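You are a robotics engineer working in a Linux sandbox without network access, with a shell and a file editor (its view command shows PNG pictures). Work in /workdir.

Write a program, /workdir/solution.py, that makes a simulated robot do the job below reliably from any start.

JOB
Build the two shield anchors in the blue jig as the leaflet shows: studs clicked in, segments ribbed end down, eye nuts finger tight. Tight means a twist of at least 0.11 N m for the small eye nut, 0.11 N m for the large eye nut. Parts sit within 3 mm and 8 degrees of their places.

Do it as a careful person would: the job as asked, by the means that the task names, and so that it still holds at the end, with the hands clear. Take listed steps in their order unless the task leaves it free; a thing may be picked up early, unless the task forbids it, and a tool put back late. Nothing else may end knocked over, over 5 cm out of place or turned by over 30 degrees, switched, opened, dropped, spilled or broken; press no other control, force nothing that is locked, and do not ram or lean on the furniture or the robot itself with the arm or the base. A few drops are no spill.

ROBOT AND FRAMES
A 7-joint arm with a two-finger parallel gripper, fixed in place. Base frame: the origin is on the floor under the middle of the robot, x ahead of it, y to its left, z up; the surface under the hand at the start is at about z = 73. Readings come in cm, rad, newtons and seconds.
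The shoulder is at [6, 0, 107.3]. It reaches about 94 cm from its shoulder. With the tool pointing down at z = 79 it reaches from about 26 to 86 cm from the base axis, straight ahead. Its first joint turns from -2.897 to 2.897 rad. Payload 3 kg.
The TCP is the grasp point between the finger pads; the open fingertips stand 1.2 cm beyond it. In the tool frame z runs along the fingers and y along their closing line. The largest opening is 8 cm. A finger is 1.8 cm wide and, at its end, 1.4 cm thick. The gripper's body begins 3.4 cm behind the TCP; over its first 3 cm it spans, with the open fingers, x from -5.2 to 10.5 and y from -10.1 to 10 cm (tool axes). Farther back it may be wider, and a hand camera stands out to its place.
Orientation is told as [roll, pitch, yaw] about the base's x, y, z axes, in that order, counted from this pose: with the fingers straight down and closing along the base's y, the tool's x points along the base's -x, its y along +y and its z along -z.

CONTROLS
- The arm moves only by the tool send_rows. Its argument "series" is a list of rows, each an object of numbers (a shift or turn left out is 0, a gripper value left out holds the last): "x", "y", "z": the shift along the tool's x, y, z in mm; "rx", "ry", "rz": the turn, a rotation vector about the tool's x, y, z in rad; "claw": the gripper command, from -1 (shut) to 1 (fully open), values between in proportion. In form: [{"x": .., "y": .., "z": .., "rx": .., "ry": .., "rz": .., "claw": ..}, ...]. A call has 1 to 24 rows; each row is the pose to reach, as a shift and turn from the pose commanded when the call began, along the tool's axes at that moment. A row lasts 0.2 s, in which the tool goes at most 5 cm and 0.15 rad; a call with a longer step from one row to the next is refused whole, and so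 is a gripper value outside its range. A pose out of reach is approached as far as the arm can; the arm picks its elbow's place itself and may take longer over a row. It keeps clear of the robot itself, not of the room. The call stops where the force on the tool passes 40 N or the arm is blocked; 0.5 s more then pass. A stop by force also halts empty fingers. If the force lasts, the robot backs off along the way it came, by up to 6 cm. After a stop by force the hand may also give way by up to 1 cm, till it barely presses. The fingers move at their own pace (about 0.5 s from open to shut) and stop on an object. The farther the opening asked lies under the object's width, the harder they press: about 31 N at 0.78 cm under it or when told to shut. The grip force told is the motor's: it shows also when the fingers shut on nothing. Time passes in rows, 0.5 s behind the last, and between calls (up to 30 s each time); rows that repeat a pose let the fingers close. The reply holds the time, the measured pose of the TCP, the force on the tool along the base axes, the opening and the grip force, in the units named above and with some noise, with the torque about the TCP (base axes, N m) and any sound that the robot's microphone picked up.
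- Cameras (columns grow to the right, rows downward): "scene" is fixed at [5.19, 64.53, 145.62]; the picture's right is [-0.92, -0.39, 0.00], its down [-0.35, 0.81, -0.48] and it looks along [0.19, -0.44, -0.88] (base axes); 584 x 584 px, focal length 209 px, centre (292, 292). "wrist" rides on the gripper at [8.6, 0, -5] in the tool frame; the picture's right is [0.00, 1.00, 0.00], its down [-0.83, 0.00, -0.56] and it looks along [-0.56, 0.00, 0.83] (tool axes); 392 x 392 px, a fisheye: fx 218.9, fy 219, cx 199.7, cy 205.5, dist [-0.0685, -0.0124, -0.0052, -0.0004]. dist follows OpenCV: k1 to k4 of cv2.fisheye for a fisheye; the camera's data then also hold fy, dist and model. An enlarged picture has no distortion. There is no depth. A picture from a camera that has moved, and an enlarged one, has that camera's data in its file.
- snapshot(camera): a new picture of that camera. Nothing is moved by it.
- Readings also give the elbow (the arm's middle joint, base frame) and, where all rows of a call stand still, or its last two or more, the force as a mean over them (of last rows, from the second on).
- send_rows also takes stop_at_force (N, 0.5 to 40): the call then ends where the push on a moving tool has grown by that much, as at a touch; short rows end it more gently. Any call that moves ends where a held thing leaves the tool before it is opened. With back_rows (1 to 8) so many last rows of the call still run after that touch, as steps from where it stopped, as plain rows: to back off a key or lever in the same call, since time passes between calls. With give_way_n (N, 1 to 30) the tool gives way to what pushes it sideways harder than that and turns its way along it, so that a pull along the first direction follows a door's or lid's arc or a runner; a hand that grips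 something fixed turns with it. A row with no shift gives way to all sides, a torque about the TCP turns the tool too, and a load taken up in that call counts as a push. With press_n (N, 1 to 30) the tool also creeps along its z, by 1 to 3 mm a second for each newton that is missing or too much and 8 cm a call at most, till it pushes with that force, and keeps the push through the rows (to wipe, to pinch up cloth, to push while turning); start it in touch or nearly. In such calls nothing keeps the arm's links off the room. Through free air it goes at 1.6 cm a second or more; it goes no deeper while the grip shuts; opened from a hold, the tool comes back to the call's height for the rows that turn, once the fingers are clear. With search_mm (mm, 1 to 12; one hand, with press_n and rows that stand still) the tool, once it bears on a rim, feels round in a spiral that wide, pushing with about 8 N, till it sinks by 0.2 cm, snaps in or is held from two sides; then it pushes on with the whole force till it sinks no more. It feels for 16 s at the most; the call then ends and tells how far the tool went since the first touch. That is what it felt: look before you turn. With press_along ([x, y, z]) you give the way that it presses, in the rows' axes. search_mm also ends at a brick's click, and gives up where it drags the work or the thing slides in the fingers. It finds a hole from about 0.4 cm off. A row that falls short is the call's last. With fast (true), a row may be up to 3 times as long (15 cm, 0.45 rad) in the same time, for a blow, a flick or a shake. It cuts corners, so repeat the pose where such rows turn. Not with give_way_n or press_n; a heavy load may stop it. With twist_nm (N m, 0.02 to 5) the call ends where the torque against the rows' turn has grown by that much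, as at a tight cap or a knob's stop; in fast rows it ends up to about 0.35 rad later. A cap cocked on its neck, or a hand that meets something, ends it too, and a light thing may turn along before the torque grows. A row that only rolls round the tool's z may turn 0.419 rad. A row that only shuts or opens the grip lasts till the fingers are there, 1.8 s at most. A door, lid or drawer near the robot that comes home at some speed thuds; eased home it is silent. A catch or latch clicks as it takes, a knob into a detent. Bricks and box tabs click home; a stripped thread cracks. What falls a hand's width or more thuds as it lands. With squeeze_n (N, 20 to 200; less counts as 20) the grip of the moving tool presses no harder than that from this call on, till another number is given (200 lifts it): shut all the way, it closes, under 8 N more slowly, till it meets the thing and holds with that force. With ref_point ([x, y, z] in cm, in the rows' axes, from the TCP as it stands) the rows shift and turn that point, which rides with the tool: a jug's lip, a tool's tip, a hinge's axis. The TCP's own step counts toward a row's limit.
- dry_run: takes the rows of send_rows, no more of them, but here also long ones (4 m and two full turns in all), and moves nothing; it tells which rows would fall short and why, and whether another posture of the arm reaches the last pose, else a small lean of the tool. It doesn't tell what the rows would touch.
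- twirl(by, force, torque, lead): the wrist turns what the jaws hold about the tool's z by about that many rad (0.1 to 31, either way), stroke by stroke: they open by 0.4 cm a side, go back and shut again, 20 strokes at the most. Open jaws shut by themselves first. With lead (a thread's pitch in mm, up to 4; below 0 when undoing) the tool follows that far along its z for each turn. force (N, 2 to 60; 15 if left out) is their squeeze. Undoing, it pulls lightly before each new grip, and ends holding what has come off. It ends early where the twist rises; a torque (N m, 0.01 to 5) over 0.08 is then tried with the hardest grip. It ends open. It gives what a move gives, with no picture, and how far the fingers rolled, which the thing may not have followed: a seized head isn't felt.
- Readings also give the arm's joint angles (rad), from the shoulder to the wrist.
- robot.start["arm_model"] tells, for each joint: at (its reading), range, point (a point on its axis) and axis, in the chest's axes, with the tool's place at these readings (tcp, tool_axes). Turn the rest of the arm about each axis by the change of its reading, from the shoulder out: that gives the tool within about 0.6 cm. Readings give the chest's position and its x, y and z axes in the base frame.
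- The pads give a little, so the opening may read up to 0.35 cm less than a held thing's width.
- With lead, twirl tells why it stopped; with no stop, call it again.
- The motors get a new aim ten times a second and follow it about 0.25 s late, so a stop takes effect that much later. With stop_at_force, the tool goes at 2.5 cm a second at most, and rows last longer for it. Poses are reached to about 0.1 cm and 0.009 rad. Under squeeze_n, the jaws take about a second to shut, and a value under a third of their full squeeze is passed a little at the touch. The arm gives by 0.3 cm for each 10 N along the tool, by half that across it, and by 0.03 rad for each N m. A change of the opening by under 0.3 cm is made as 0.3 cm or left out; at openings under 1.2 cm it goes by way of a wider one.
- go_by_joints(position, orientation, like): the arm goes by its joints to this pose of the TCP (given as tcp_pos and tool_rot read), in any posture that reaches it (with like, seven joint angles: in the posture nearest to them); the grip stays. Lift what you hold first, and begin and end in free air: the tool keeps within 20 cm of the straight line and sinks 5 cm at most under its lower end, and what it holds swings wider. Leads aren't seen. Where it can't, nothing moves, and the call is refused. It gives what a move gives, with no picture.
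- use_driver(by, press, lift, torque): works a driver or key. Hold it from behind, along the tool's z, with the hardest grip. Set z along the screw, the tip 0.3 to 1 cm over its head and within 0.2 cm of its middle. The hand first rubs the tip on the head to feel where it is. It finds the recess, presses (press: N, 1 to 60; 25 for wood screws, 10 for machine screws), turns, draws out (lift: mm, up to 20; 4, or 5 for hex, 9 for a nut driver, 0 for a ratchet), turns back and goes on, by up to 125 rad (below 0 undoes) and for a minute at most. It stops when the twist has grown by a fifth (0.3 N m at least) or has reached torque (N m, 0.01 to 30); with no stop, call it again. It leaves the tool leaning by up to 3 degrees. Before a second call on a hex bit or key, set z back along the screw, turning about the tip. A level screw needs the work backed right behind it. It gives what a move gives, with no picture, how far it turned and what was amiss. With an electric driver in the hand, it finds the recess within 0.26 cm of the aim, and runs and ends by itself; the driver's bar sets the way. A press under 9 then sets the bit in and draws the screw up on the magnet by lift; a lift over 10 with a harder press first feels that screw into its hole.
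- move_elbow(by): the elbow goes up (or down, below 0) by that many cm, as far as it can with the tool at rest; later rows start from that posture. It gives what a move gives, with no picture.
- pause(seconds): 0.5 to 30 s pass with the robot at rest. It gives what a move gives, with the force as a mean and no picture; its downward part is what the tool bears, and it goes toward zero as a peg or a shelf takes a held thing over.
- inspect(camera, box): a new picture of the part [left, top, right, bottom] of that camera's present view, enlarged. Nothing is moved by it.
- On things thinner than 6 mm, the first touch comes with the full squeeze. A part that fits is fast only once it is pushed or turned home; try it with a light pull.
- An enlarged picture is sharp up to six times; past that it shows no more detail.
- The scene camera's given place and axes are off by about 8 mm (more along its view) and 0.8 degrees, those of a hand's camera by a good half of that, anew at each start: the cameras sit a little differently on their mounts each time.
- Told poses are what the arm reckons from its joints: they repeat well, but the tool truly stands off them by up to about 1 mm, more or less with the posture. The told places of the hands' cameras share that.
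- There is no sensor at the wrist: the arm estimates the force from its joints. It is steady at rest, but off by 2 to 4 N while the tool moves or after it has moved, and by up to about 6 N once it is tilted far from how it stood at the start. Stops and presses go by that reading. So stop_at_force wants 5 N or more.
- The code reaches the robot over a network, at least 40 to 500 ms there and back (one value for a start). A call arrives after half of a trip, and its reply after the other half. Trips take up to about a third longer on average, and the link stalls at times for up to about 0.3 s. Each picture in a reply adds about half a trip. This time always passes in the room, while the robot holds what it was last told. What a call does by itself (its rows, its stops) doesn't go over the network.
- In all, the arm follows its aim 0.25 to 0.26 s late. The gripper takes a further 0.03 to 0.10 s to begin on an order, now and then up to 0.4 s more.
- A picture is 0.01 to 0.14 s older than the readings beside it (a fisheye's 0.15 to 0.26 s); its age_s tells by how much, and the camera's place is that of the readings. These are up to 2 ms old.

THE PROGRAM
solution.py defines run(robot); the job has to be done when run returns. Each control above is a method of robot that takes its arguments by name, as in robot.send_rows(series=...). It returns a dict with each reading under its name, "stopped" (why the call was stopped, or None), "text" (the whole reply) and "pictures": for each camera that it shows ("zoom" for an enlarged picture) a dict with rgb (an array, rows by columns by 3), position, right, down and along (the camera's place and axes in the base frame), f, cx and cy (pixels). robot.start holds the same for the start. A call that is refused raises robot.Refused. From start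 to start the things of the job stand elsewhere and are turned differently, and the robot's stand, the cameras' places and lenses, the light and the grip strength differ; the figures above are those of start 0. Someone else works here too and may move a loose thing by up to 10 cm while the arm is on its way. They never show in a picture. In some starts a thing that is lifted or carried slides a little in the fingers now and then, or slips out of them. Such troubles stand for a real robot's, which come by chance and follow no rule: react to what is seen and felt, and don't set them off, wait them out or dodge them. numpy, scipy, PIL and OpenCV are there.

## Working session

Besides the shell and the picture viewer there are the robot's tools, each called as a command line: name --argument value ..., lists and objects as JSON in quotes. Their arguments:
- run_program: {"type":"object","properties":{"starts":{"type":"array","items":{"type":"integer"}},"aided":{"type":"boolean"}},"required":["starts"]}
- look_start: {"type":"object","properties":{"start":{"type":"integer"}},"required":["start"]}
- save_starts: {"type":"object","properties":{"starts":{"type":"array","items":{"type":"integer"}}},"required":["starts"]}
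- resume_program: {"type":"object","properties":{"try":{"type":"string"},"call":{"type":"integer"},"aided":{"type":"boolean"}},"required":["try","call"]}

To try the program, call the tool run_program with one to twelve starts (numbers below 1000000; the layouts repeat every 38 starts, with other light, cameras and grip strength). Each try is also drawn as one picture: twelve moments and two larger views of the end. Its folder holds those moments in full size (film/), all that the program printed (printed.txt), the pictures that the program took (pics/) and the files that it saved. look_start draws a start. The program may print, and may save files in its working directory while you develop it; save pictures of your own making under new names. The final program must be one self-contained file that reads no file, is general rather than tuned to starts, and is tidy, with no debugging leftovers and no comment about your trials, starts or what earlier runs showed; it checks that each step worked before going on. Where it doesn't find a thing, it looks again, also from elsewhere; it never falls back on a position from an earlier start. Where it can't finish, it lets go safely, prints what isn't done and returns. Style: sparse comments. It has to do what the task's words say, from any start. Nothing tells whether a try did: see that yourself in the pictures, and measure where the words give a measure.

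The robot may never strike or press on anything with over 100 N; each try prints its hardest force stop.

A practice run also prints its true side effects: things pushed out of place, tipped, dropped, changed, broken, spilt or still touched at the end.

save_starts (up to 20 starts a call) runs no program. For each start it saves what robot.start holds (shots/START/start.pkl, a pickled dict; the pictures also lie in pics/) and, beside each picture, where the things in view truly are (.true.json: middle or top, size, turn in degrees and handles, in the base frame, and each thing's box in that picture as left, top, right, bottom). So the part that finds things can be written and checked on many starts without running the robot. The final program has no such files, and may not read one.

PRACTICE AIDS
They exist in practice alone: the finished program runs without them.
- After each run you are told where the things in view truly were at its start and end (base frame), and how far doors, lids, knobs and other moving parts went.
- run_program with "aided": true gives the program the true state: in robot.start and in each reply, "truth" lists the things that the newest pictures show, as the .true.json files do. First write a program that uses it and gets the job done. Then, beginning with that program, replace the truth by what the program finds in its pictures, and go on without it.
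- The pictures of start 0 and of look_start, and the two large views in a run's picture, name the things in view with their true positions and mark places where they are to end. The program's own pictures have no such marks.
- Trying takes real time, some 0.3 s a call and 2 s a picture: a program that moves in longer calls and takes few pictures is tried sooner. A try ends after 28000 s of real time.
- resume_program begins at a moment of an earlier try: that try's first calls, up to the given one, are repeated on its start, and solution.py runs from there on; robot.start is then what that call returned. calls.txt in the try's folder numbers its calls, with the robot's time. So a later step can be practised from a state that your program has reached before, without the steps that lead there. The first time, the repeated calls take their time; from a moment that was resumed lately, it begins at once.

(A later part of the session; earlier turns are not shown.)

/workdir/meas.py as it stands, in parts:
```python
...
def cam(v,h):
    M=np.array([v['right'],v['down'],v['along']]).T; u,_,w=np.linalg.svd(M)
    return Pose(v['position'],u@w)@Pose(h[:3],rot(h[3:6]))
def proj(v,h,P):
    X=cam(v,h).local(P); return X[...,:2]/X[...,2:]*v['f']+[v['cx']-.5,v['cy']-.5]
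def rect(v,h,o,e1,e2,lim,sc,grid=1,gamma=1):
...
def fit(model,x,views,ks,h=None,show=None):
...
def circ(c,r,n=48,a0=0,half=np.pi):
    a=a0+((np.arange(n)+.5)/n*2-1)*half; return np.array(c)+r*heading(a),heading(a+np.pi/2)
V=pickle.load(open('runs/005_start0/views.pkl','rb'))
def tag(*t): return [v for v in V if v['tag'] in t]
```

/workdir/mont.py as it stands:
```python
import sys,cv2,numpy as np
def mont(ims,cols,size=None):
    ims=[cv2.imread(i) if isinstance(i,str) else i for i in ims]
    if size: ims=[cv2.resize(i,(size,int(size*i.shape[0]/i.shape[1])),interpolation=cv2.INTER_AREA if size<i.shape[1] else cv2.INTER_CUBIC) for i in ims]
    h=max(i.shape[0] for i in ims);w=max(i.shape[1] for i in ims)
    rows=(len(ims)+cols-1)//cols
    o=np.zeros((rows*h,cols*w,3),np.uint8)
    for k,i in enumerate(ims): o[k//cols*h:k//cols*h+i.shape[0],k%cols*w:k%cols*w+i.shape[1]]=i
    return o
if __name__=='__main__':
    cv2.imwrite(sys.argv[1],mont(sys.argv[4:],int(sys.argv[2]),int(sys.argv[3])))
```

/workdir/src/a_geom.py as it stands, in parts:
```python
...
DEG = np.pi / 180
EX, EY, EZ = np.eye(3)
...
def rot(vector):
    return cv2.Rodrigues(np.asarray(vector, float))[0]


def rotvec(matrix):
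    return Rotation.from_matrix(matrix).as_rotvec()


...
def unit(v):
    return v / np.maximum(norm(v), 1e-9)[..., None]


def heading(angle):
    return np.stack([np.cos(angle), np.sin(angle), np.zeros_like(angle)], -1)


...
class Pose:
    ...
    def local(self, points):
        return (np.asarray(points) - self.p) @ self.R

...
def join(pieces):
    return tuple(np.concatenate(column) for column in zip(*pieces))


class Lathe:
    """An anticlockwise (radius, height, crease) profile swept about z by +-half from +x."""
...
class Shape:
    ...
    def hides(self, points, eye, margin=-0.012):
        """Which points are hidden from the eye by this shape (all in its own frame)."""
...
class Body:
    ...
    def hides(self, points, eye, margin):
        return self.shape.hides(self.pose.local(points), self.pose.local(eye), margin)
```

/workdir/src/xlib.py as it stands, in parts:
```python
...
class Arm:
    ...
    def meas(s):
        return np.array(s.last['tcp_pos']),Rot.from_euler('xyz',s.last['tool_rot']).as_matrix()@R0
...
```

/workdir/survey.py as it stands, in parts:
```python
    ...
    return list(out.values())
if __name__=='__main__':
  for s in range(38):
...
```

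run_program --starts '[0,1,2,8]' --aided true

```text
start 0: the program ran to its end; ended at 47 s after 59 calls; force stops 0; side effects: none; picture: runs/007_start0/film.png
truly, at the start (base frame, cm): small shield segment middle [-1.1, 51.7, 77.6], turned -2.0 degrees; small shield segment middle [3.9, 51.5, 77.6], turned -2.0 degrees; small shield segment middle [8.9, 51.3, 77.6], turned -2.0 degrees; small spring band middle [0.1, 75.1, 73.5], turned -161.0 degrees; small shield ferrule middle [44.0, 30.5, 73.6], turned 108.0 degrees; small shield washer middle [14.1, 43.0, 74.8], turned -2.0 degrees; large shield segment middle [36.1, 37.6, 77.3], turned 93.0 degrees; large shield segment middle [39.2, 56.2, 77.3], turned -148.0 degrees; large shield segment middle [73.7, 38.4, 78.2], turned 94.0 degrees; large spring band middle [68.6, 43.5, 74.4], turned -138.0 degrees; large shield ferrule middle [51.0, 38.1, 73.6], turned 33.0 degrees; large shield washer middle [76.8, 44.1, 74.8], turned -16.0 degrees; small cone stud middle [14.9, 51.0, 79.3], turned -2.0 degrees; small eye nut middle [29.7, 39.6, 74.2], turned 97.0 degrees; large cone stud middle [79.6, 51.6, 80.1], turned -16.0 degrees; large eye nut middle [71.2, 29.9, 74.7], turned -17.0 degrees
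truly, at the end (base frame, cm): small shield segment middle [-1.1, 51.7, 77.6], turned -2.0 degrees; small shield segment middle [3.9, 51.5, 77.6], turned -2.0 degrees; small shield segment middle [8.9, 51.3, 77.6], turned -2.0 degrees; small spring band middle [0.1, 75.1, 73.5], turned -161.0 degrees; small shield ferrule middle [44.0, 30.5, 73.6], turned 108.0 degrees; small shield washer middle [14.1, 43.0, 74.8], turned -2.0 degrees; large shield segment middle [36.1, 37.6, 77.3], turned 93.0 degrees; large shield segment middle [39.2, 56.2, 77.3], turned -148.0 degrees; large shield segment middle [73.7, 38.4, 78.2], turned 94.0 degrees; large spring band middle [68.6, 43.5, 74.4], turned -138.0 degrees; large shield ferrule middle [51.0, 38.1, 73.6], turned 33.0 degrees; large shield washer middle [76.8, 44.1, 74.8], turned -16.0 degrees; small cone stud middle [14.9, 51.0, 79.3], turned -2.0 degrees; small eye nut middle [29.7, 39.6, 74.2], turned 97.0 degrees; large cone stud middle [79.6, 51.6, 80.1], turned -16.0 degrees; large eye nut middle [71.2, 29.9, 74.7], turned -17.0 degrees
jig [36.24999619 49.24999619 73.        ] 0 0.55 0.55
real 38

start 1: the program ran to its end; ended at 45 s after 59 calls; force stops 0; side effects: none; picture: runs/007_start1/film.png
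truly, at the start (base frame, cm): small shield segment middle [33.7, 67.1, 77.6], turned -42.0 degrees; small shield segment middle [37.4, 63.8, 77.6], turned -42.0 degrees; small shield segment middle [41.1, 60.4, 77.6], turned -42.0 degrees; small spring band middle [21.5, 42.5, 73.5], turned 40.0 degrees; small shield ferrule middle [36.8, 43.8, 74.5], turned 50.0 degrees; small shield washer middle [39.8, 50.7, 74.8], turned -42.0 degrees; large shield segment middle [62.4, 37.2, 77.3], turned -64.0 degrees; large shield segment middle [66.8, 12.7, 78.2], turned -23.0 degrees; large shield segment middle [72.2, 13.4, 78.2], turned -29.0 degrees; large spring band middle [46.3, 14.7, 73.5], turned -170.0 degrees; large shield ferrule middle [48.3, 22.7, 73.6], turned 40.0 degrees; large shield washer middle [73.1, 3.6, 74.8], turned -29.0 degrees; small cone stud middle [45.5, 56.4, 79.3], turned -42.0 degrees; small eye nut middle [42.9, 29.1, 74.2], turned 138.0 degrees; large cone stud middle [77.4, 10.4, 80.1], turned -29.0 degrees; large eye nut middle [66.5, -6.5, 75.0], turned 29.0 degrees
truly, at the end (base frame, cm): small shield segment middle [33.7, 67.1, 77.6], turned -42.0 degrees; small shield segment middle [37.4, 63.8, 77.6], turned -42.0 degrees; small shield segment middle [41.1, 60.4, 77.6], turned -42.0 degrees; small spring band middle [21.5, 42.5, 73.5], turned 40.0 degrees; small shield ferrule middle [36.8, 43.8, 74.5], turned 50.0 degrees; small shield washer middle [39.8, 50.7, 74.8], turned -42.0 degrees; large shield segment middle [62.4, 37.2, 77.3], turned -64.0 degrees; large shield segment middle [66.8, 12.7, 78.2], turned -23.0 degrees; large shield segment middle [72.2, 13.4, 78.2], turned -29.0 degrees; large spring band middle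 [46.3, 14.7, 73.5], turned -170.0 degrees; large shield ferrule middle [48.3, 22.7, 73.6], turned 40.0 degrees; large shield washer middle [73.1, 3.6, 74.8], turned -29.0 degrees; small cone stud middle [45.5, 56.4, 79.3], turned -42.0 degrees; small eye nut middle [42.9, 29.1, 74.2], turned 138.0 degrees; large cone stud middle [77.4, 10.4, 80.1], turned -29.0 degrees; large eye nut middle [66.5, -6.5, 75.0], turned 29.0 degrees
jig [49.75000763 33.5        73.        ] -45 0.54 0.56
real 37

start 2: the program ran to its end; ended at 57 s after 59 calls; force stops 0; side effects: none; picture: runs/007_start2/film.png
truly, at the start (base frame, cm): small shield segment middle [35.1, 58.2, 77.6], turned -41.0 degrees; small shield segment middle [38.9, 54.9, 77.6], turned -41.0 degrees; small shield segment middle [42.6, 51.6, 77.6], turned -41.0 degrees; small spring band middle [47.0, 59.3, 73.5], turned 79.0 degrees; small shield ferrule middle [66.2, 42.5, 73.6], turned -167.0 degrees; small shield washer middle [41.4, 41.9, 74.8], turned -41.0 degrees; large shield segment middle [56.5, 20.9, 77.3], turned 83.0 degrees; large shield segment middle [60.3, 3.6, 77.3], turned -136.0 degrees; large shield segment middle [90.1, -3.6, 77.3], turned 3.0 degrees; large spring band middle [70.3, 18.7, 74.4], turned 111.0 degrees; large shield ferrule middle [71.4, 36.1, 73.6], turned 132.0 degrees; large shield washer middle [82.3, 6.5, 74.8], turned -57.0 degrees; small cone stud middle [47.1, 47.6, 79.3], turned -41.0 degrees; small eye nut middle [58.2, 50.0, 74.2], turned -69.0 degrees; large cone stud middle [89.3, 10.5, 80.1], turned -57.0 degrees; large eye nut middle [73.9, -8.0, 74.5], turned 150.0 degrees
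truly, at the end (base frame, cm): small shield segment middle [35.1, 58.2, 77.6], turned -41.0 degrees; small shield segment middle [38.9, 54.9, 77.6], turned -41.0 degrees; small shield segment middle [42.6, 51.6, 77.6], turned -41.0 degrees; small spring band middle [47.0, 59.3, 73.5], turned 79.0 degrees; small shield ferrule middle [66.2, 42.5, 73.6], turned -167.0 degrees; small shield washer middle [41.4, 41.9, 74.8], turned -41.0 degrees; large shield segment middle [56.5, 20.9, 77.3], turned 83.0 degrees; large shield segment middle [60.3, 3.6, 77.3], turned -136.0 degrees; large shield segment middle [90.1, -3.6, 77.3], turned 3.0 degrees; large spring band middle [70.3, 18.7, 74.4], turned 111.0 degrees; large shield ferrule middle [71.4, 36.1, 73.6], turned 132.0 degrees; large shield washer middle [82.3, 6.5, 74.8], turned -57.0 degrees; small cone stud middle [47.1, 47.6, 79.3], turned -41.0 degrees; small eye nut middle [58.2, 50.0, 74.2], turned -69.0 degrees; large cone stud middle [89.3, 10.5, 80.1], turned -57.0 degrees; large eye nut middle [73.9, -8.0, 74.5], turned 150.0 degrees
jig [60.12500763 30.37500381 73.        ] -45 0.54 0.54
real 41

start 8: the program ran to its end; ended at 40 s after 59 calls; force stops 0; side effects: none; picture: runs/007_start8/film.png
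truly, at the start (base frame, cm): small shield segment middle [7.2, 76.5, 77.6], turned -47.0 degrees; small shield segment middle [10.6, 72.9, 77.6], turned -47.0 degrees; small shield segment middle [14.0, 69.3, 77.6], turned -47.0 degrees; small spring band middle [31.9, 65.6, 73.5], turned -86.0 degrees; small shield ferrule middle [45.2, 59.3, 73.6], turned 154.0 degrees; small shield washer middle [11.9, 59.7, 74.8], turned -47.0 degrees; large shield segment middle [25.5, 69.0, 77.3], turned 2.0 degrees; large shield segment middle [43.8, 29.7, 78.2], turned -13.0 degrees; large shield segment middle [55.6, 13.4, 73.6], turned 67.0 degrees; large spring band middle [57.8, 44.8, 73.5], turned 64.0 degrees; large shield ferrule middle [24.1, 42.0, 73.6], turned 102.0 degrees; large shield washer middle [46.9, 21.8, 74.8], turned -63.0 degrees; small cone stud middle [18.0, 64.8, 79.3], turned -47.0 degrees; small eye nut middle [16.7, 44.6, 74.2], turned 60.0 degrees; large cone stud middle [54.3, 24.9, 80.1], turned -63.0 degrees; large eye nut middle [77.6, 36.1, 74.5], turned 132.0 degrees
truly, at the end (base frame, cm): small shield segment middle [7.2, 76.5, 77.6], turned -47.0 degrees; small shield segment middle [10.6, 72.9, 77.6], turned -47.0 degrees; small shield segment middle [14.0, 69.3, 77.6], turned -47.0 degrees; small spring band middle [31.9, 65.6, 73.5], turned -86.0 degrees; small shield ferrule middle [45.2, 59.3, 73.6], turned 154.0 degrees; small shield washer middle [11.9, 59.7, 74.8], turned -47.0 degrees; large shield segment middle [25.5, 69.0, 77.3], turned 2.0 degrees; large shield segment middle [43.8, 29.7, 78.2], turned -13.0 degrees; large shield segment middle [55.6, 13.4, 73.6], turned 67.0 degrees; large spring band middle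 [57.8, 44.8, 73.5], turned 64.0 degrees; large shield ferrule middle [24.1, 42.0, 73.6], turned 102.0 degrees; large shield washer middle [46.9, 21.8, 74.8], turned -63.0 degrees; small cone stud middle [18.0, 64.8, 79.3], turned -47.0 degrees; small eye nut middle [16.7, 44.6, 74.2], turned 60.0 degrees; large cone stud middle [54.3, 24.9, 80.1], turned -63.0 degrees; large eye nut middle [77.6, 36.1, 74.5], turned 132.0 degrees
jig [32.43985748 51.18754578 73.        ] -44 0.54 0.58
real 36
```

```bash
cd /workdir; cat > ds.py <<'E'
import glob,pickle,cv2
def load(s):
    f=sorted(glob.glob(f'runs/*_start{s}/data.pkl'))[-1]; d=pickle.load(open(f,'rb'))
    for v in d['views']: v['rgb']=cv2.imdecode(v['rgb'],1)
    return d
E
python3 - <<'E'
from meas import *
from ds import load
for s in (0,8):
    d=load(s)
    for l in d['log']: print(round(l[0],1),*l[1:])
    for v in d['views'][:18:2]: print(v['tag'],Pose(*v['tcp']).local(v['position']),v['tcp'][1].T@v['along'],v['f'])
cv2.imwrite('tmp/a.png',mont([v['rgb'][::-1,::-1,::-1] for v in d['views']],8,240))
E
```

```text
2.2 [0.043 0.025 0.026] [-0.004 -0.003  0.001] [-0.037  0.     0.037 -0.003 -0.009  0.002  0.005] [ 1.023  0.101 -0.002  2.012 -0.     1.291 -0.002] None
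1.6 [-0.009 -0.021 -0.026] [-0.002  0.003  0.   ] [ 0.002  0.002 -0.003 -0.002  0.003  0.002 -0.004] [ 1.021  0.553 -0.002  1.59  -0.     1.434 -0.003] None
2.9 [ 0.004 -0.008 -0.021] [ 0.001 -0.003  0.   ] [-0.008 -0.     0.007  0.001 -0.003 -0.003  0.002] [ 1.017 -0.023  0.002  2.524  0.003  0.378 -0.007] None
2.8 [-0.019 -0.022  0.004] [0. 0. 0.] [-0.072 -0.     0.072 -0.001 -0.025  0.004  0.015] [ 1.02   0.272  0.001  2.074 -0.216  0.867 -1.078] None
4.3 [-0.012  0.009  0.014] [0.    0.    0.001] [-0.01  -0.001  0.01  -0.    -0.002 -0.     0.001] [ 1.024  0.268 -0.005  2.08   0.217  0.866  1.072] None
5.6 [-0.036  0.043 -0.02 ] [ 0.    -0.004 -0.004] [-0.111  0.002  0.111 -0.005 -0.034  0.01   0.029] [ 1.029  0.115 -0.006  2.363 -0.662  0.35  -2.027] None
4.1 [ 0.044 -0.001  0.011] [-0.001  0.003 -0.003] [ 0.034  0.001 -0.035 -0.002  0.021  0.003 -0.013] [ 1.036  0.329 -0.017  2.177  0.009  0.636 -0.01 ] None
2.3 [ 0.016 -0.055 -0.003] [ 0.001 -0.007 -0.002] [ 0.032 -0.002 -0.029  0.002 -0.009 -0.003  0.009] [ 1.56  -0.085  0.003  2.099 -0.     1.302 -0.002] None
3.8 [-0.036  0.015 -0.033] [ 0.001 -0.001 -0.003] [ 0.194  0.    -0.199  0.     0.01  -0.002 -0.007] [ 1.115  0.056 -0.002  1.93  -0.     1.33  -0.002] None
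3.6 [-0.026 -0.037 -0.033] [0.001 0.006 0.002] [-0.016  0.002  0.018 -0.003 -0.003  0.004 -0.   ] [ 0.798  0.44  -0.001  1.392  0.     1.485 -0.002] None
3.0 [-0.013 -0.042  0.007] [0.001 0.002 0.003] [ 0.03   0.001 -0.045 -0.001  0.023  0.002 -0.015] [ 0.607  0.537 -0.011  1.24   0.005  1.539 -0.004] None
4.8 [-0.01  -0.005  0.011] [-0.     0.005 -0.003] [-0.014  0.001  0.012 -0.001  0.008  0.005 -0.002] [ 0.894 -0.305 -0.019  2.364  0.388  0.777 -0.933] None
jig0 [ 8.619  0.125 -5.012] [-0.563  0.     0.827] 416.5
fing [ 8.608  0.068 -5.019] [-0.561  0.001  0.828] 809.1
fing [ 8.602  0.06  -5.021] [-0.561  0.001  0.828] 887.3
cal [ 8.618  0.08  -5.006] [-0.564 -0.001  0.826] 913.9
cal [ 8.581  0.087 -5.023] [-0.56   0.002  0.828] 1028.6
cal [ 8.602  0.068 -4.996] [-0.562 -0.     0.827] 810.3
cal [ 8.607  0.068 -5.008] [-0.563  0.002  0.826] 1003.1
cal [ 8.578  0.118 -5.014] [-0.563 -0.     0.827] 925.1
cal [ 8.639  0.064 -4.983] [-0.563  0.001  0.827] 734.7
3.4 [-0.003 -0.002 -0.054] [-0.001  0.003 -0.003] [-0.042  0.003  0.042 -0.002 -0.002  0.003  0.004] [ 1.124  0.096 -0.002  2.018 -0.     1.289 -0.002] None
1.5 [ 0.039  0.004 -0.046] [ 0.003  0.001 -0.001] [-0.036  0.001  0.042 -0.    -0.017 -0.002  0.013] [ 1.099  0.547 -0.002  1.6   -0.011  1.43  -0.023] None
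2.5 [-0.023 -0.002 -0.021] [-0.002  0.001  0.002] [-0.064  0.002  0.064 -0.001  0.006  0.002 -0.007] [ 1.087 -0.028  0.002  2.53   0.025  0.378 -0.058] None
2.5 [0.055 0.01  0.044] [-0.002 -0.002  0.002] [-0.044  0.     0.044 -0.003 -0.019  0.005  0.012] [ 1.093  0.267  0.001  2.083 -0.22   0.859 -1.103] None
3.9 [-0.017  0.011 -0.006] [0.002 0.001 0.001] [ 0.011  0.001 -0.011 -0.     0.008 -0.    -0.008] [ 1.097  0.263 -0.005  2.086  0.214  0.869  1.046] None
5.2 [ 0.044  0.    -0.01 ] [ 0.002 -0.     0.003] [-0.106  0.003  0.104 -0.003 -0.023  0.004  0.014] [ 1.097  0.109 -0.006  2.375 -0.654  0.333 -2.063] None
3.7 [-0.028  0.017 -0.029] [ 0.001  0.002 -0.002] [ 0.042  0.002 -0.042 -0.001  0.028 -0.001 -0.019] [ 1.108  0.324 -0.017  2.184  0.009  0.633 -0.039] None
2.6 [ 0.014 -0.004 -0.003] [-0.    -0.004 -0.003] [-0.029  0.002  0.041 -0.004 -0.022  0.002  0.014] [ 1.588  0.536 -0.011  1.241  0.005  1.539 -0.004] None
2.0 [ 0.026 -0.045  0.027] [-0.001  0.    -0.003] [ 0.043  0.003 -0.05  -0.002  0.016  0.005 -0.008] [ 1.315  0.313 -0.002  1.58   0.     1.423 -0.002] None
2.4 [ 0.067 -0.035  0.037] [ 0.     0.005 -0.005] [ 0.008  0.001 -0.01  -0.003  0.005  0.002  0.002] [ 0.94   0.107 -0.002  1.864 -0.     1.345 -0.002] None
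3.0 [0.016 0.024 0.007] [-0.005  0.     0.001] [ 0.002  0.002 -0.001 -0.004 -0.003  0.004  0.002] [ 0.525  0.152 -0.002  1.805 -0.     1.359 -0.002] None
3.2 [ 0.035 -0.026 -0.019] [0.003 0.003 0.001] [ 0.001 -0.    -0.003  0.001  0.008 -0.004 -0.007] [ 1.118 -0.375  0.047  2.456 -0.217  0.66   0.506] None
jig0 [ 8.354  0.066 -4.682] [-0.563 -0.002  0.826] 415.7
fing [ 8.348  0.079 -4.663] [-0.563 -0.001  0.826] 809.1
fing [ 8.348  0.079 -4.663] [-0.563 -0.001  0.826] 887.3
cal [ 8.387  0.096 -4.655] [-0.564 -0.001  0.826] 870.7
cal [ 8.32   0.071 -4.666] [-0.562 -0.001  0.827] 824.6
cal [ 8.343  0.145 -4.636] [-0.562 -0.003  0.827] 768.2
cal [ 8.354  0.059 -4.659] [-0.563  0.     0.827] 982.0
cal [ 8.358  0.12  -4.633] [-0.563  0.     0.827] 955.7
cal [ 8.372  0.04  -4.66 ] [-0.564 -0.     0.826] 590.4
```

View /workdir/tmp/a.png

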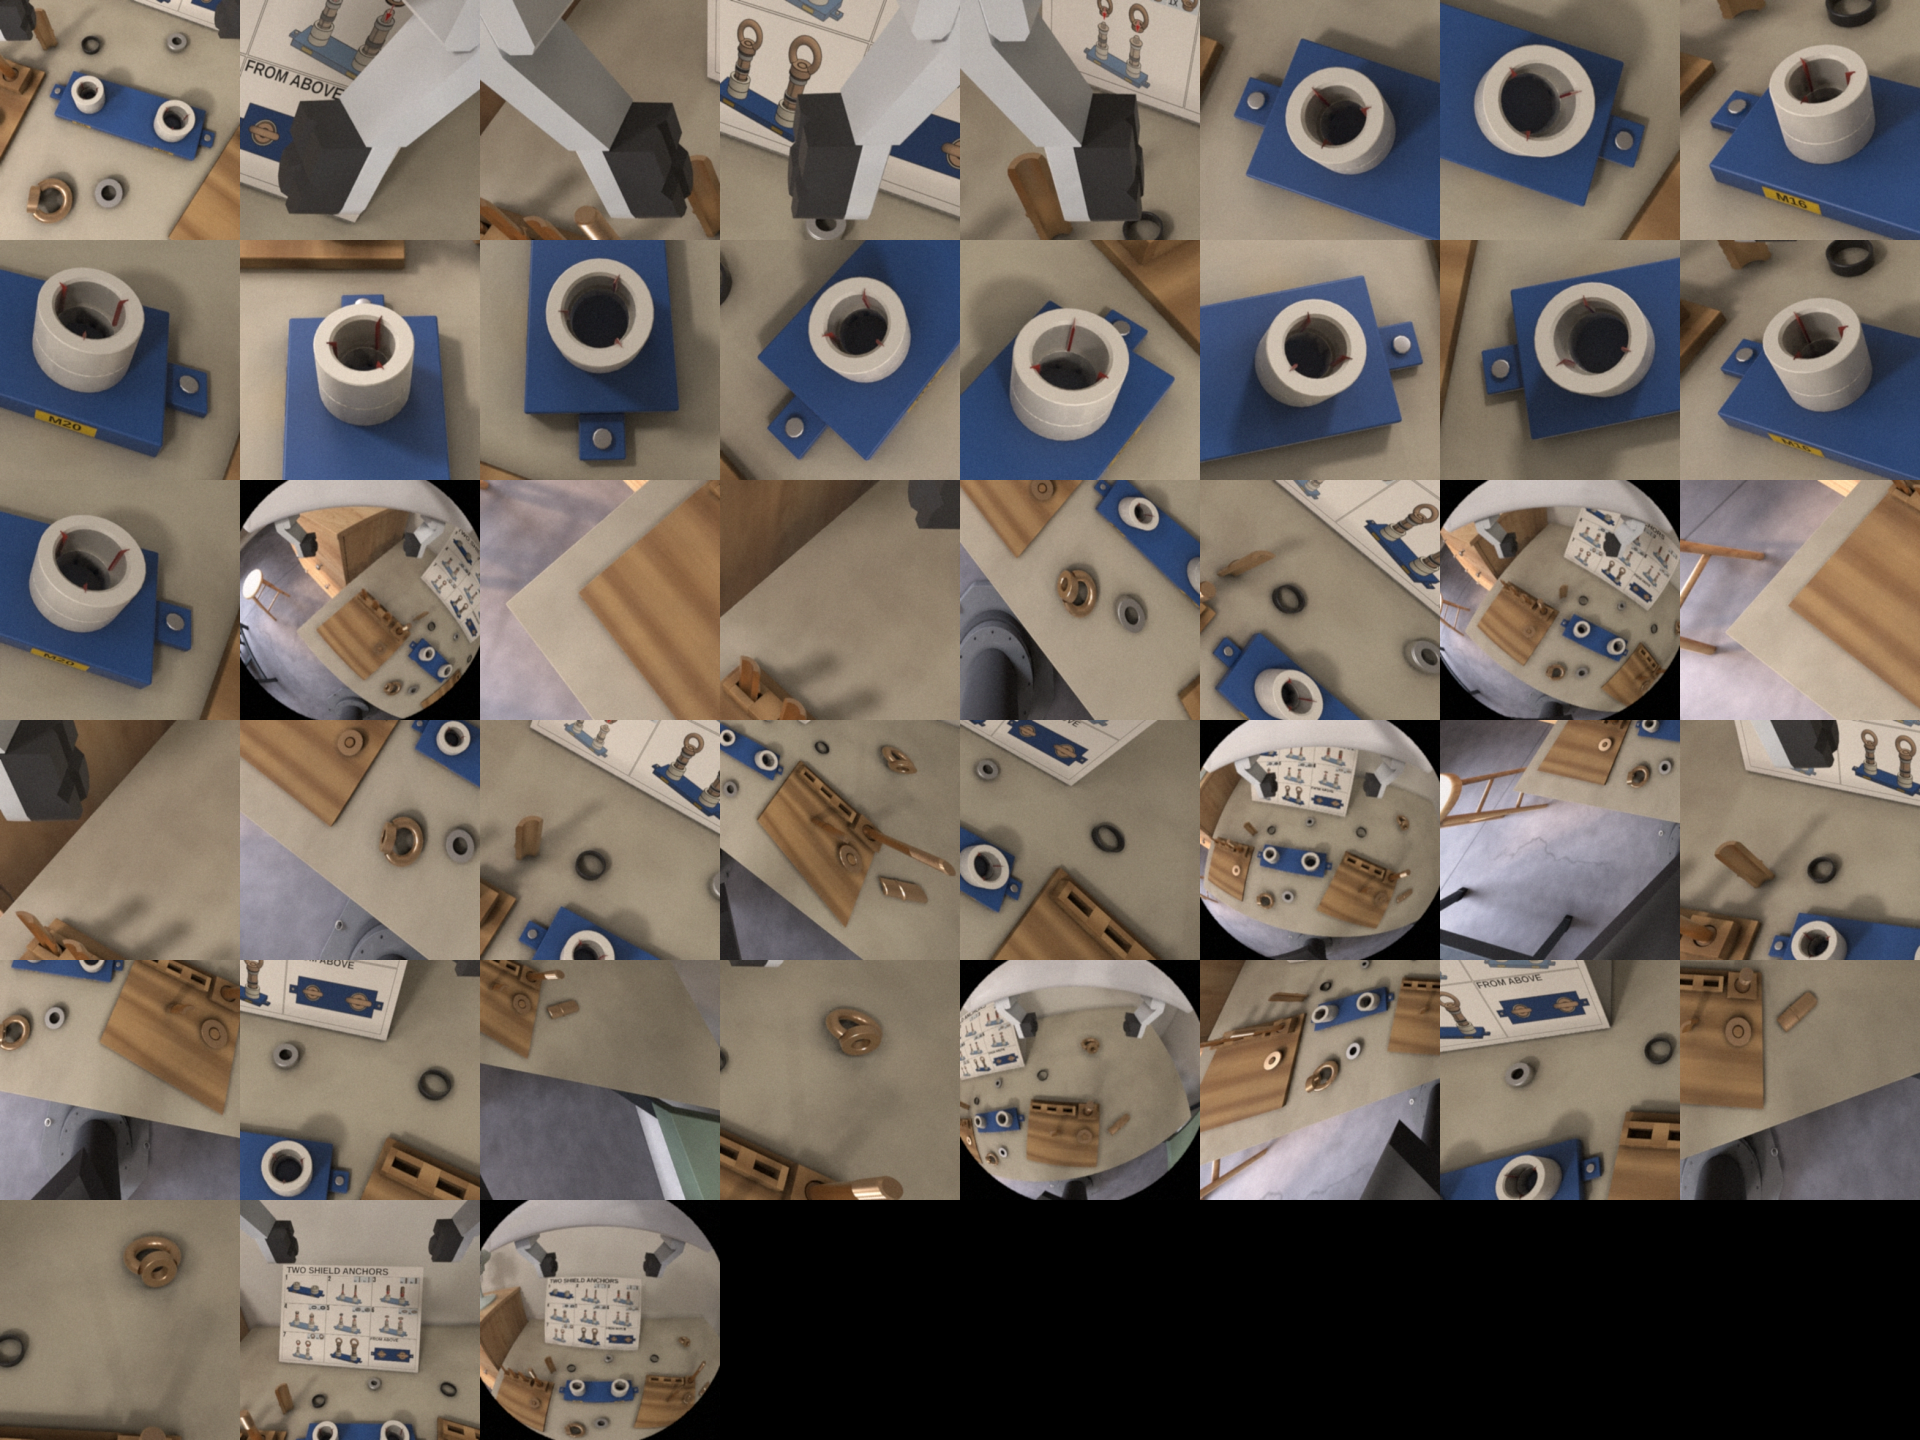

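```bash
cd /workdir
cat > m1.py <<'E'
from meas import *
from ds import load
def edgedist(v):
    g=cv2.GaussianBlur(v['rgb'],(0,0),1); return cv2.distanceTransform(255-cv2.Canny(g,20,50),cv2.DIST_L2,3)
def jigmodel(x,v,eye,needvis):
    J=Pose([x[6],x[7],x[8]],rot([x[9],x[10],0])@rot(x[11]*EZ)); sep,H,rs,rl,cs,cl,pz,x0,x1,y1,bs,bl,hb=x[12:25]
    pcs=[circ([-sep,0,H],rs),circ([sep,0,H],rl),circ([-sep,0,H],cs),circ([sep,0,H],cl)]
    for a,b in (([x0,-y1],[x1,-y1]),([x0,y1],[x1,y1]),([x0,-y1],[x0,y1]),([x1,-y1],[x1,y1])):
        pcs.append((np.linspace([*a,pz],[*b,pz],30),np.tile(unit(np.r_[b,0]-np.r_[a,0]),(30,1))))
    pcs+=[circ([-sep,0,pz],rs),circ([sep,0,pz],rl),circ([-sep,0,hb],bs),circ([sep,0,hb],bl)]
    P,T=join(pcs); vis=None
    if needvis:
        vis=~SH.hides(P,J.local(eye),-.08); vis[-96:]&=~SH2.hides(P[-96:],J.local(eye),-.03)
    return J(P),T@J.R.T,vis
SH=Shape('j',[Lathe([(0,1.4,0),(r,1.4,1),(r,5.2,1),(0,5.2,0)],at=(s,0,0)) for r,s in((2.2,-6.5),(2.5,6.5))])
SH=SH2=Shape('j',[Lathe([(r-.7,1.4,0),(r,1.4,1),(r,5.2,1),(r-.6,5.2,0)],at=(s,0,0)) for r,s in((2.2,-6.5),(2.5,6.5))])
def calib(s,show=None):
    d=load(s); vs=[v for v in d['views'] if v['tag']=='cal']
    x=np.r_[np.zeros(6),d['J'][0],0,0,rotvec(d['J'][1])[2],6.5,5.3,2.2,2.5,1.6,1.9,1.5,-10.5,10.5,3.8,1.4,1.7,5.0]
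    tg=[]
    for v in vs:
        P,T,vis=jigmodel(x,v,v['position'],True); u=proj(v,x,P[vis]); k=(u.min(1)>10)&(u.max(1)<380); E=np.exp(-edgedist(v)**2/18)
        S=np.stack(np.meshgrid(*[np.arange(-70,71,2)]*2),-1).reshape(-1,1,2)
        sc=cv2.remap(E,(u[k]+S).astype('f4'),None,1).mean(1); tg.append((np.flatnonzero(vis)[k],u[k].mean(0)+S[sc.argmax(),0]))
    x0=x.copy()
    x[:12]=least_squares(lambda y:np.r_[np.concatenate([proj(v,y,jigmodel(np.r_[y,x0[12:]],v,0,0)[0][i]).mean(0)-u for v,(i,u) in zip(vs,tg)]),(y-x0[:12])/[.2,.2,.2,.003,.003,.003,1,1,.1,.0001,.0001,.02]],x[:12],loss='soft_l1').x
    def m(x,*a):
        x=x.copy();x[8]=73;x[9:11]=0;return jigmodel(x,*a)
    x=fit(m,x,vs,[10,6,4,3,3],show=show); print(s,x[:6],x[6:12],x[12:]); return x
if __name__=='__main__':
    X={s:calib(s,'tmp/a.png') for s in (8,2,1,0)}
    pickle.dump(X,open('tmp/cal.pkl','wb'))
E
python3 m1.py
```

```text
median px 0.5692403659289397
8 [ 0.034 -0.349 -1.693 -0.008  0.01   0.002] [ 3.212e+01  5.133e+01 -2.225e+11 -9.006e+10 -1.210e+12 -7.738e-01] [  6.558   4.891   2.31    2.615   1.601   1.908   1.321 -11.001  10.691   4.004   1.445   1.751   4.765]
median px 0.3157574558575172
2 [-0.175  0.104 -0.196  0.003 -0.006 -0.006] [      60.437       30.009 -6202543.701 -2038280.07   2968369.898       -0.779] [ 6.505  4.949  2.294  2.593  1.597  1.895  1.405 -9.756 10.598  3.975  1.441  1.74   4.829]
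median px 0.9570212271064531
1 [-0.066 -0.162 -0.588 -0.003  0.     0.003] [49.813 33.561 72.777 -0.    -0.    -0.783] [  6.479   5.173   2.236   2.533   1.57    1.875   1.407 -10.55   10.611   3.689   1.416   1.715   4.948]
median px 0.442882085304692
0 [-0.398 -0.133 -0.645  0.003  0.001 -0.003] [ 3.653e+01  4.899e+01  1.629e+10 -2.433e+10 -7.973e+09  4.995e-03] [  6.504   4.919   2.3     2.598   1.434   1.9     1.392 -11.208  10.892   3.975   1.437   1.737   4.824]
```

View /workdir/tmp/a.png

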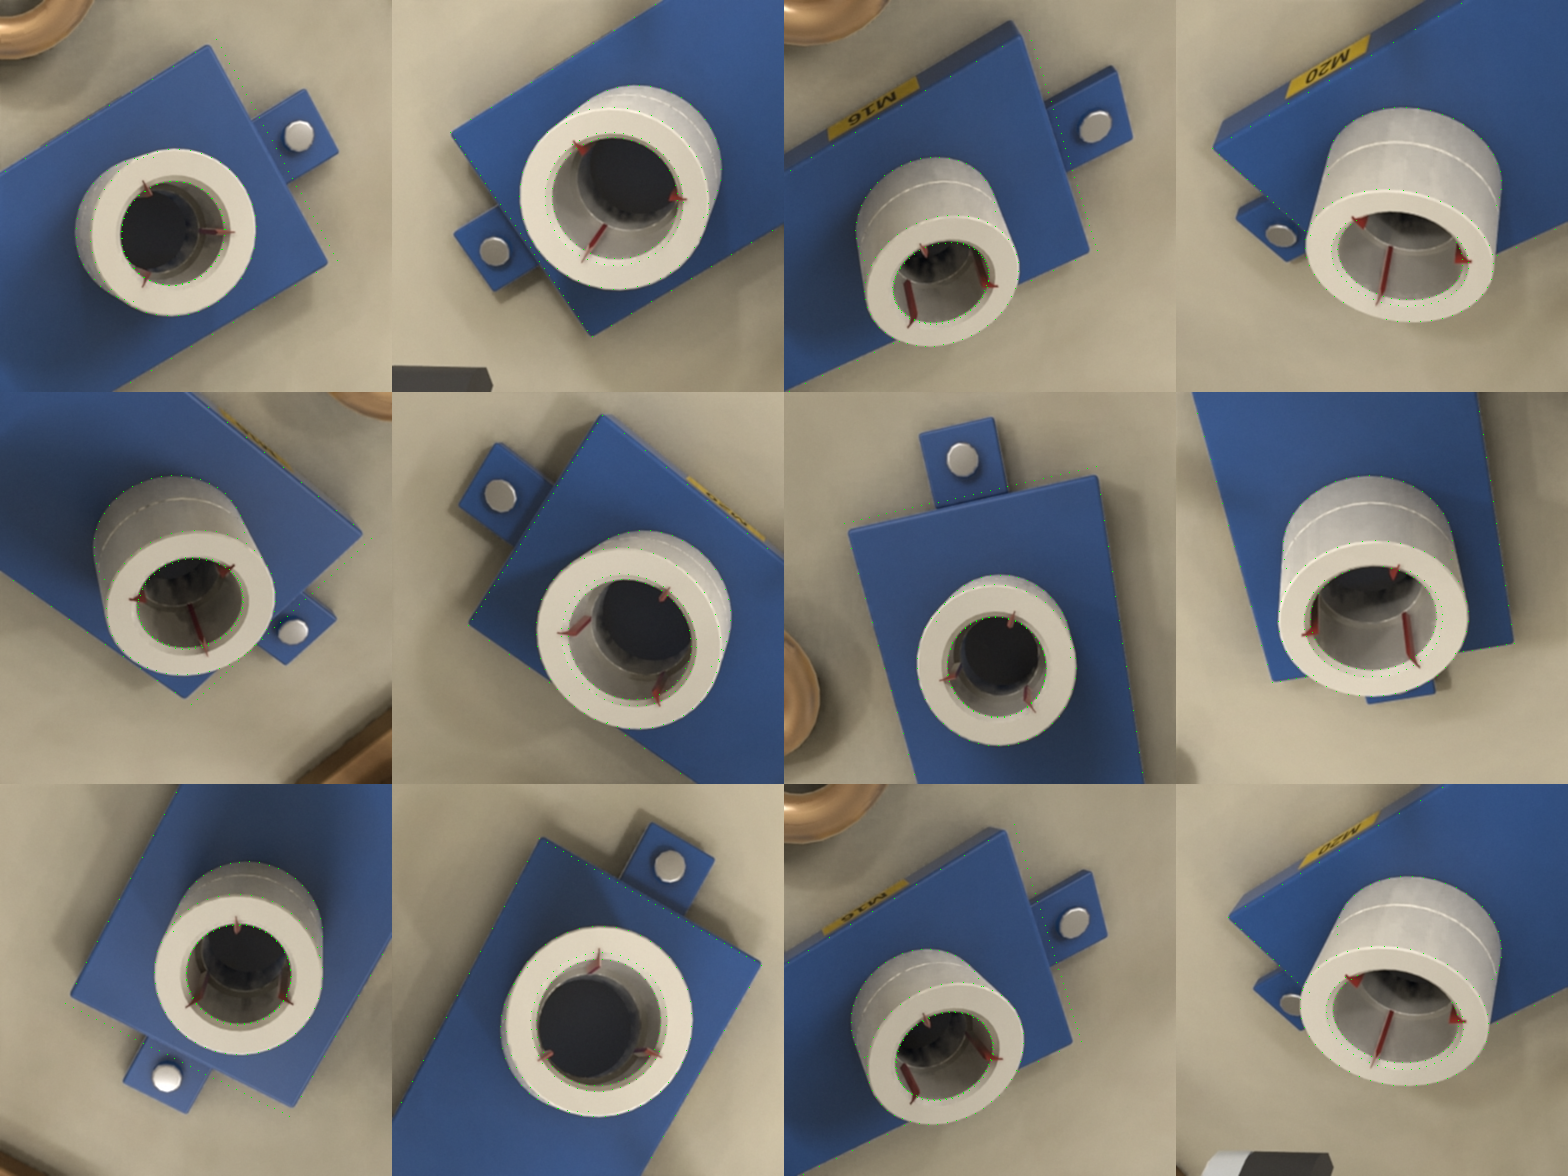

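```bash
cd /workdir; sed -i 's/6.5,5.3,2.2,2.5,1.6,1.9,1.5,-10.5,10.5,3.8,1.4,1.7,5.0/6.5,5.05,2.3,2.6,1.6,1.9,1.5,-11,11,4,1.44,1.74,4.9/; s/(r,5.2,1),(r-.6,5.2,0)/(r,5.0,1),(r-.7,5.0,0),(r-.86,4.85,0)/; s/(r-.7,1.4,0)/(r-.86,1.4,0)/; s/((2.2,-6.5),(2.5,6.5))/((2.3,-6.5),(2.6,6.5))/g' m1.py; python3 m1.py | sed 's/\] \[[^]]*e+[^]]*\]/]/'; python3 - <<'E'
from meas import *
from ds import load
X=pickle.load(open('tmp/cal.pkl','rb')); ims=[]
for s in (0,1,2,8):
    d=load(s)
    for v in [v for v in d['views'] if v['tag']=='fing'][1::2]:
        T=Pose(*v['tcp']); ims.append(rect(v,X[s],T([.88,v['w']/2,0]),T.R[:,1],-T.R[:,2],(-.6,3,-1.6,3.6),100,.5,.6))
cv2.imwrite('tmp/a.png',mont(ims[::2]+ims[1::2],4))
E
```

```text
median px 0.5279986714696844
8 [-0.021 -0.316 -1.694 -0.007  0.012 -0.   ] [  6.554   4.862   2.319   2.617   1.604   1.742   1.348 -10.972  10.771   3.995   1.445   1.753   4.755]
median px 0.3819074779748837
2 [-0.175  0.078 -0.223  0.002 -0.006 -0.005] [    60.436     30.011  86330.005 -17007.282    896.976     -0.78 ] [  6.516   4.97    2.285   2.583   1.593   1.893   1.328 -10.998  10.953   3.986   1.444   1.744   4.815]
median px 0.4154394544001148
1 [-0.212 -0.303 -0.618 -0.007  0.006  0.001] [       49.818        33.564  -5633885.136   3751739.603 -30832730.387        -0.781] [  6.517   4.929   2.29    2.588   1.597   1.897   1.329 -10.943  10.987   3.987   1.446   1.747   4.777]
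median px 0.423335066991142
0 [-0.41  -0.169 -0.682  0.002  0.002 -0.004] [       36.532        48.99  -16172359.438 -15395717.318  59338305.396         0.006] [  6.517   4.933   2.297   2.599   1.597   1.898   1.309 -10.997  11.01    3.987   1.44    1.742   4.81 ]
```

View /workdir/tmp/a.png

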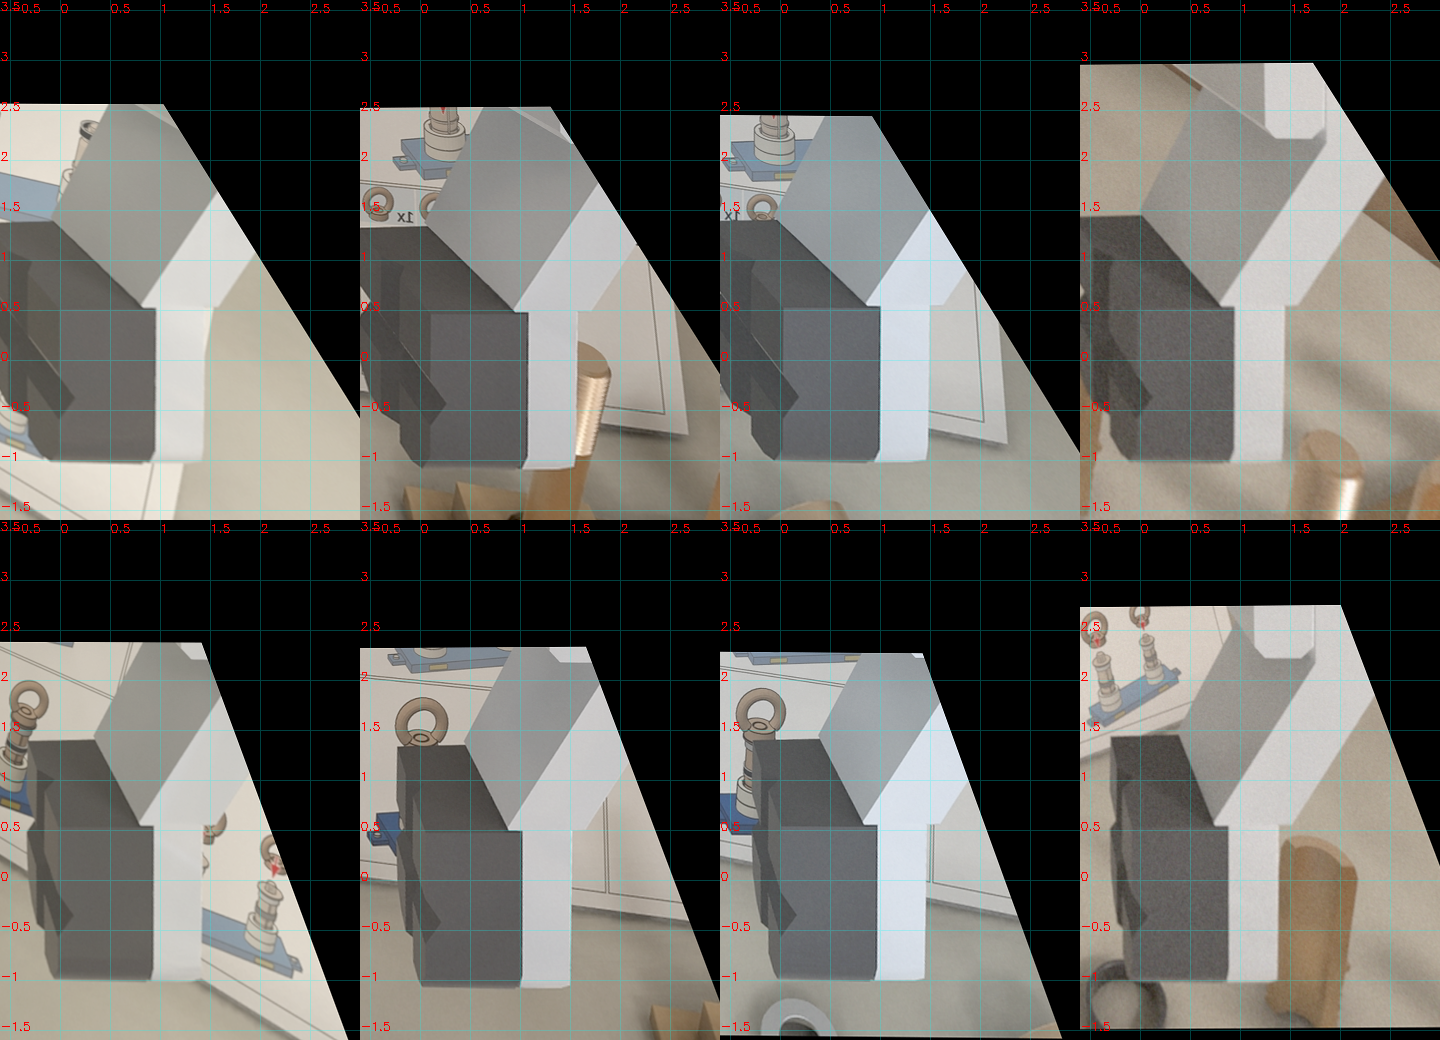

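```bash
cd /workdir; cat > m2.py <<'E'
from meas import *
h=pickle.load(open('tmp/cal.pkl','rb'))[0][:6]
def side(v,c,lim,sc,grid=.5,g=1):
    e=unit(np.cross(np.array(c)-cam(v,h).p,EZ)); return rect(v,h,c,e,EZ,lim,sc,grid,g)
if __name__=='__main__':
    a=[side(tag('studS')[2],[14.9,51,73.9],(-2,2,0,13),75),side(tag('studL')[1],[79.6,51.6,73.9],(-2,2,0,13),75),rect(tag('segS')[2],h,[3.9,51.3,73.9],heading(-2*DEG),EZ,(-2,2,0,8.1),120,.5),rect(V[45],h,[36.1,37.6,73],heading(3*DEG),EZ,(-2,2,-.5,9.25),100,.5)]
    H=min(x.shape[0] for x in a); a=np.hstack([x[:H] for x in a])
    b=np.hstack([rect(V[49],h,[36.1,37.6,81.6],heading(93*DEG),heading(183*DEG),(-2,2,-2,1),120,.5),rect(tag('segStop')[0],h,[3.9,51.5,81.3],heading(-2*DEG),heading(88*DEG),(-2,2,-2,1),120,.5)])
    cv2.imwrite('tmp/a.png',np.vstack([a,np.pad(b,((0,0),(0,a.shape[1]-b.shape[1]),(0,0)))]))
    for t,c,ro,ri,hh in (('ferS',[44,30.5,74.2],1.58,.85,1.2),('ferL',[51,38.1,74.2],1.88,1.05,1.2),('bandL',[68.6,43.5,74.9],1.93,1.75,1),('washL',[76.8,44.1,75],2.3,1.05,.3),('washS',[14.1,43,75],2,.85,.3)):
        def m(x,v,eye,nv):
            P,T=join([circ(x[:3],x[3]),circ(x[:3],x[4]),circ(x[:3]-EZ*x[5],x[3])]); vis=np.ones(len(P),bool); vis[96:]=np.sum((P[96:]-x[:3])[:,:2]*(eye-P[96:])[:,:2],1)>0
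            return P,T,vis
        print(t,fit(m,[*c,ro,ri,hh],tag(t),[8,5,3,3],h))
E
python3 m2.py
```

```text
median px 0.7882087654982992
ferS [44.085 30.458 74.154  1.602  0.854  1.183]
median px 0.6215244120887315
ferL [51.033 38.093 74.194  1.918  1.059  1.196]
median px 1.2491092929461363
bandL [68.668 43.452 74.88   1.933  1.77   0.945]
median px 0.6442346794895546
washL [76.899 44.071 74.969  2.299  1.043  0.219]
median px 0.7298377162051654
washS [14.143 42.982 74.923  1.992  0.859  0.209]
```

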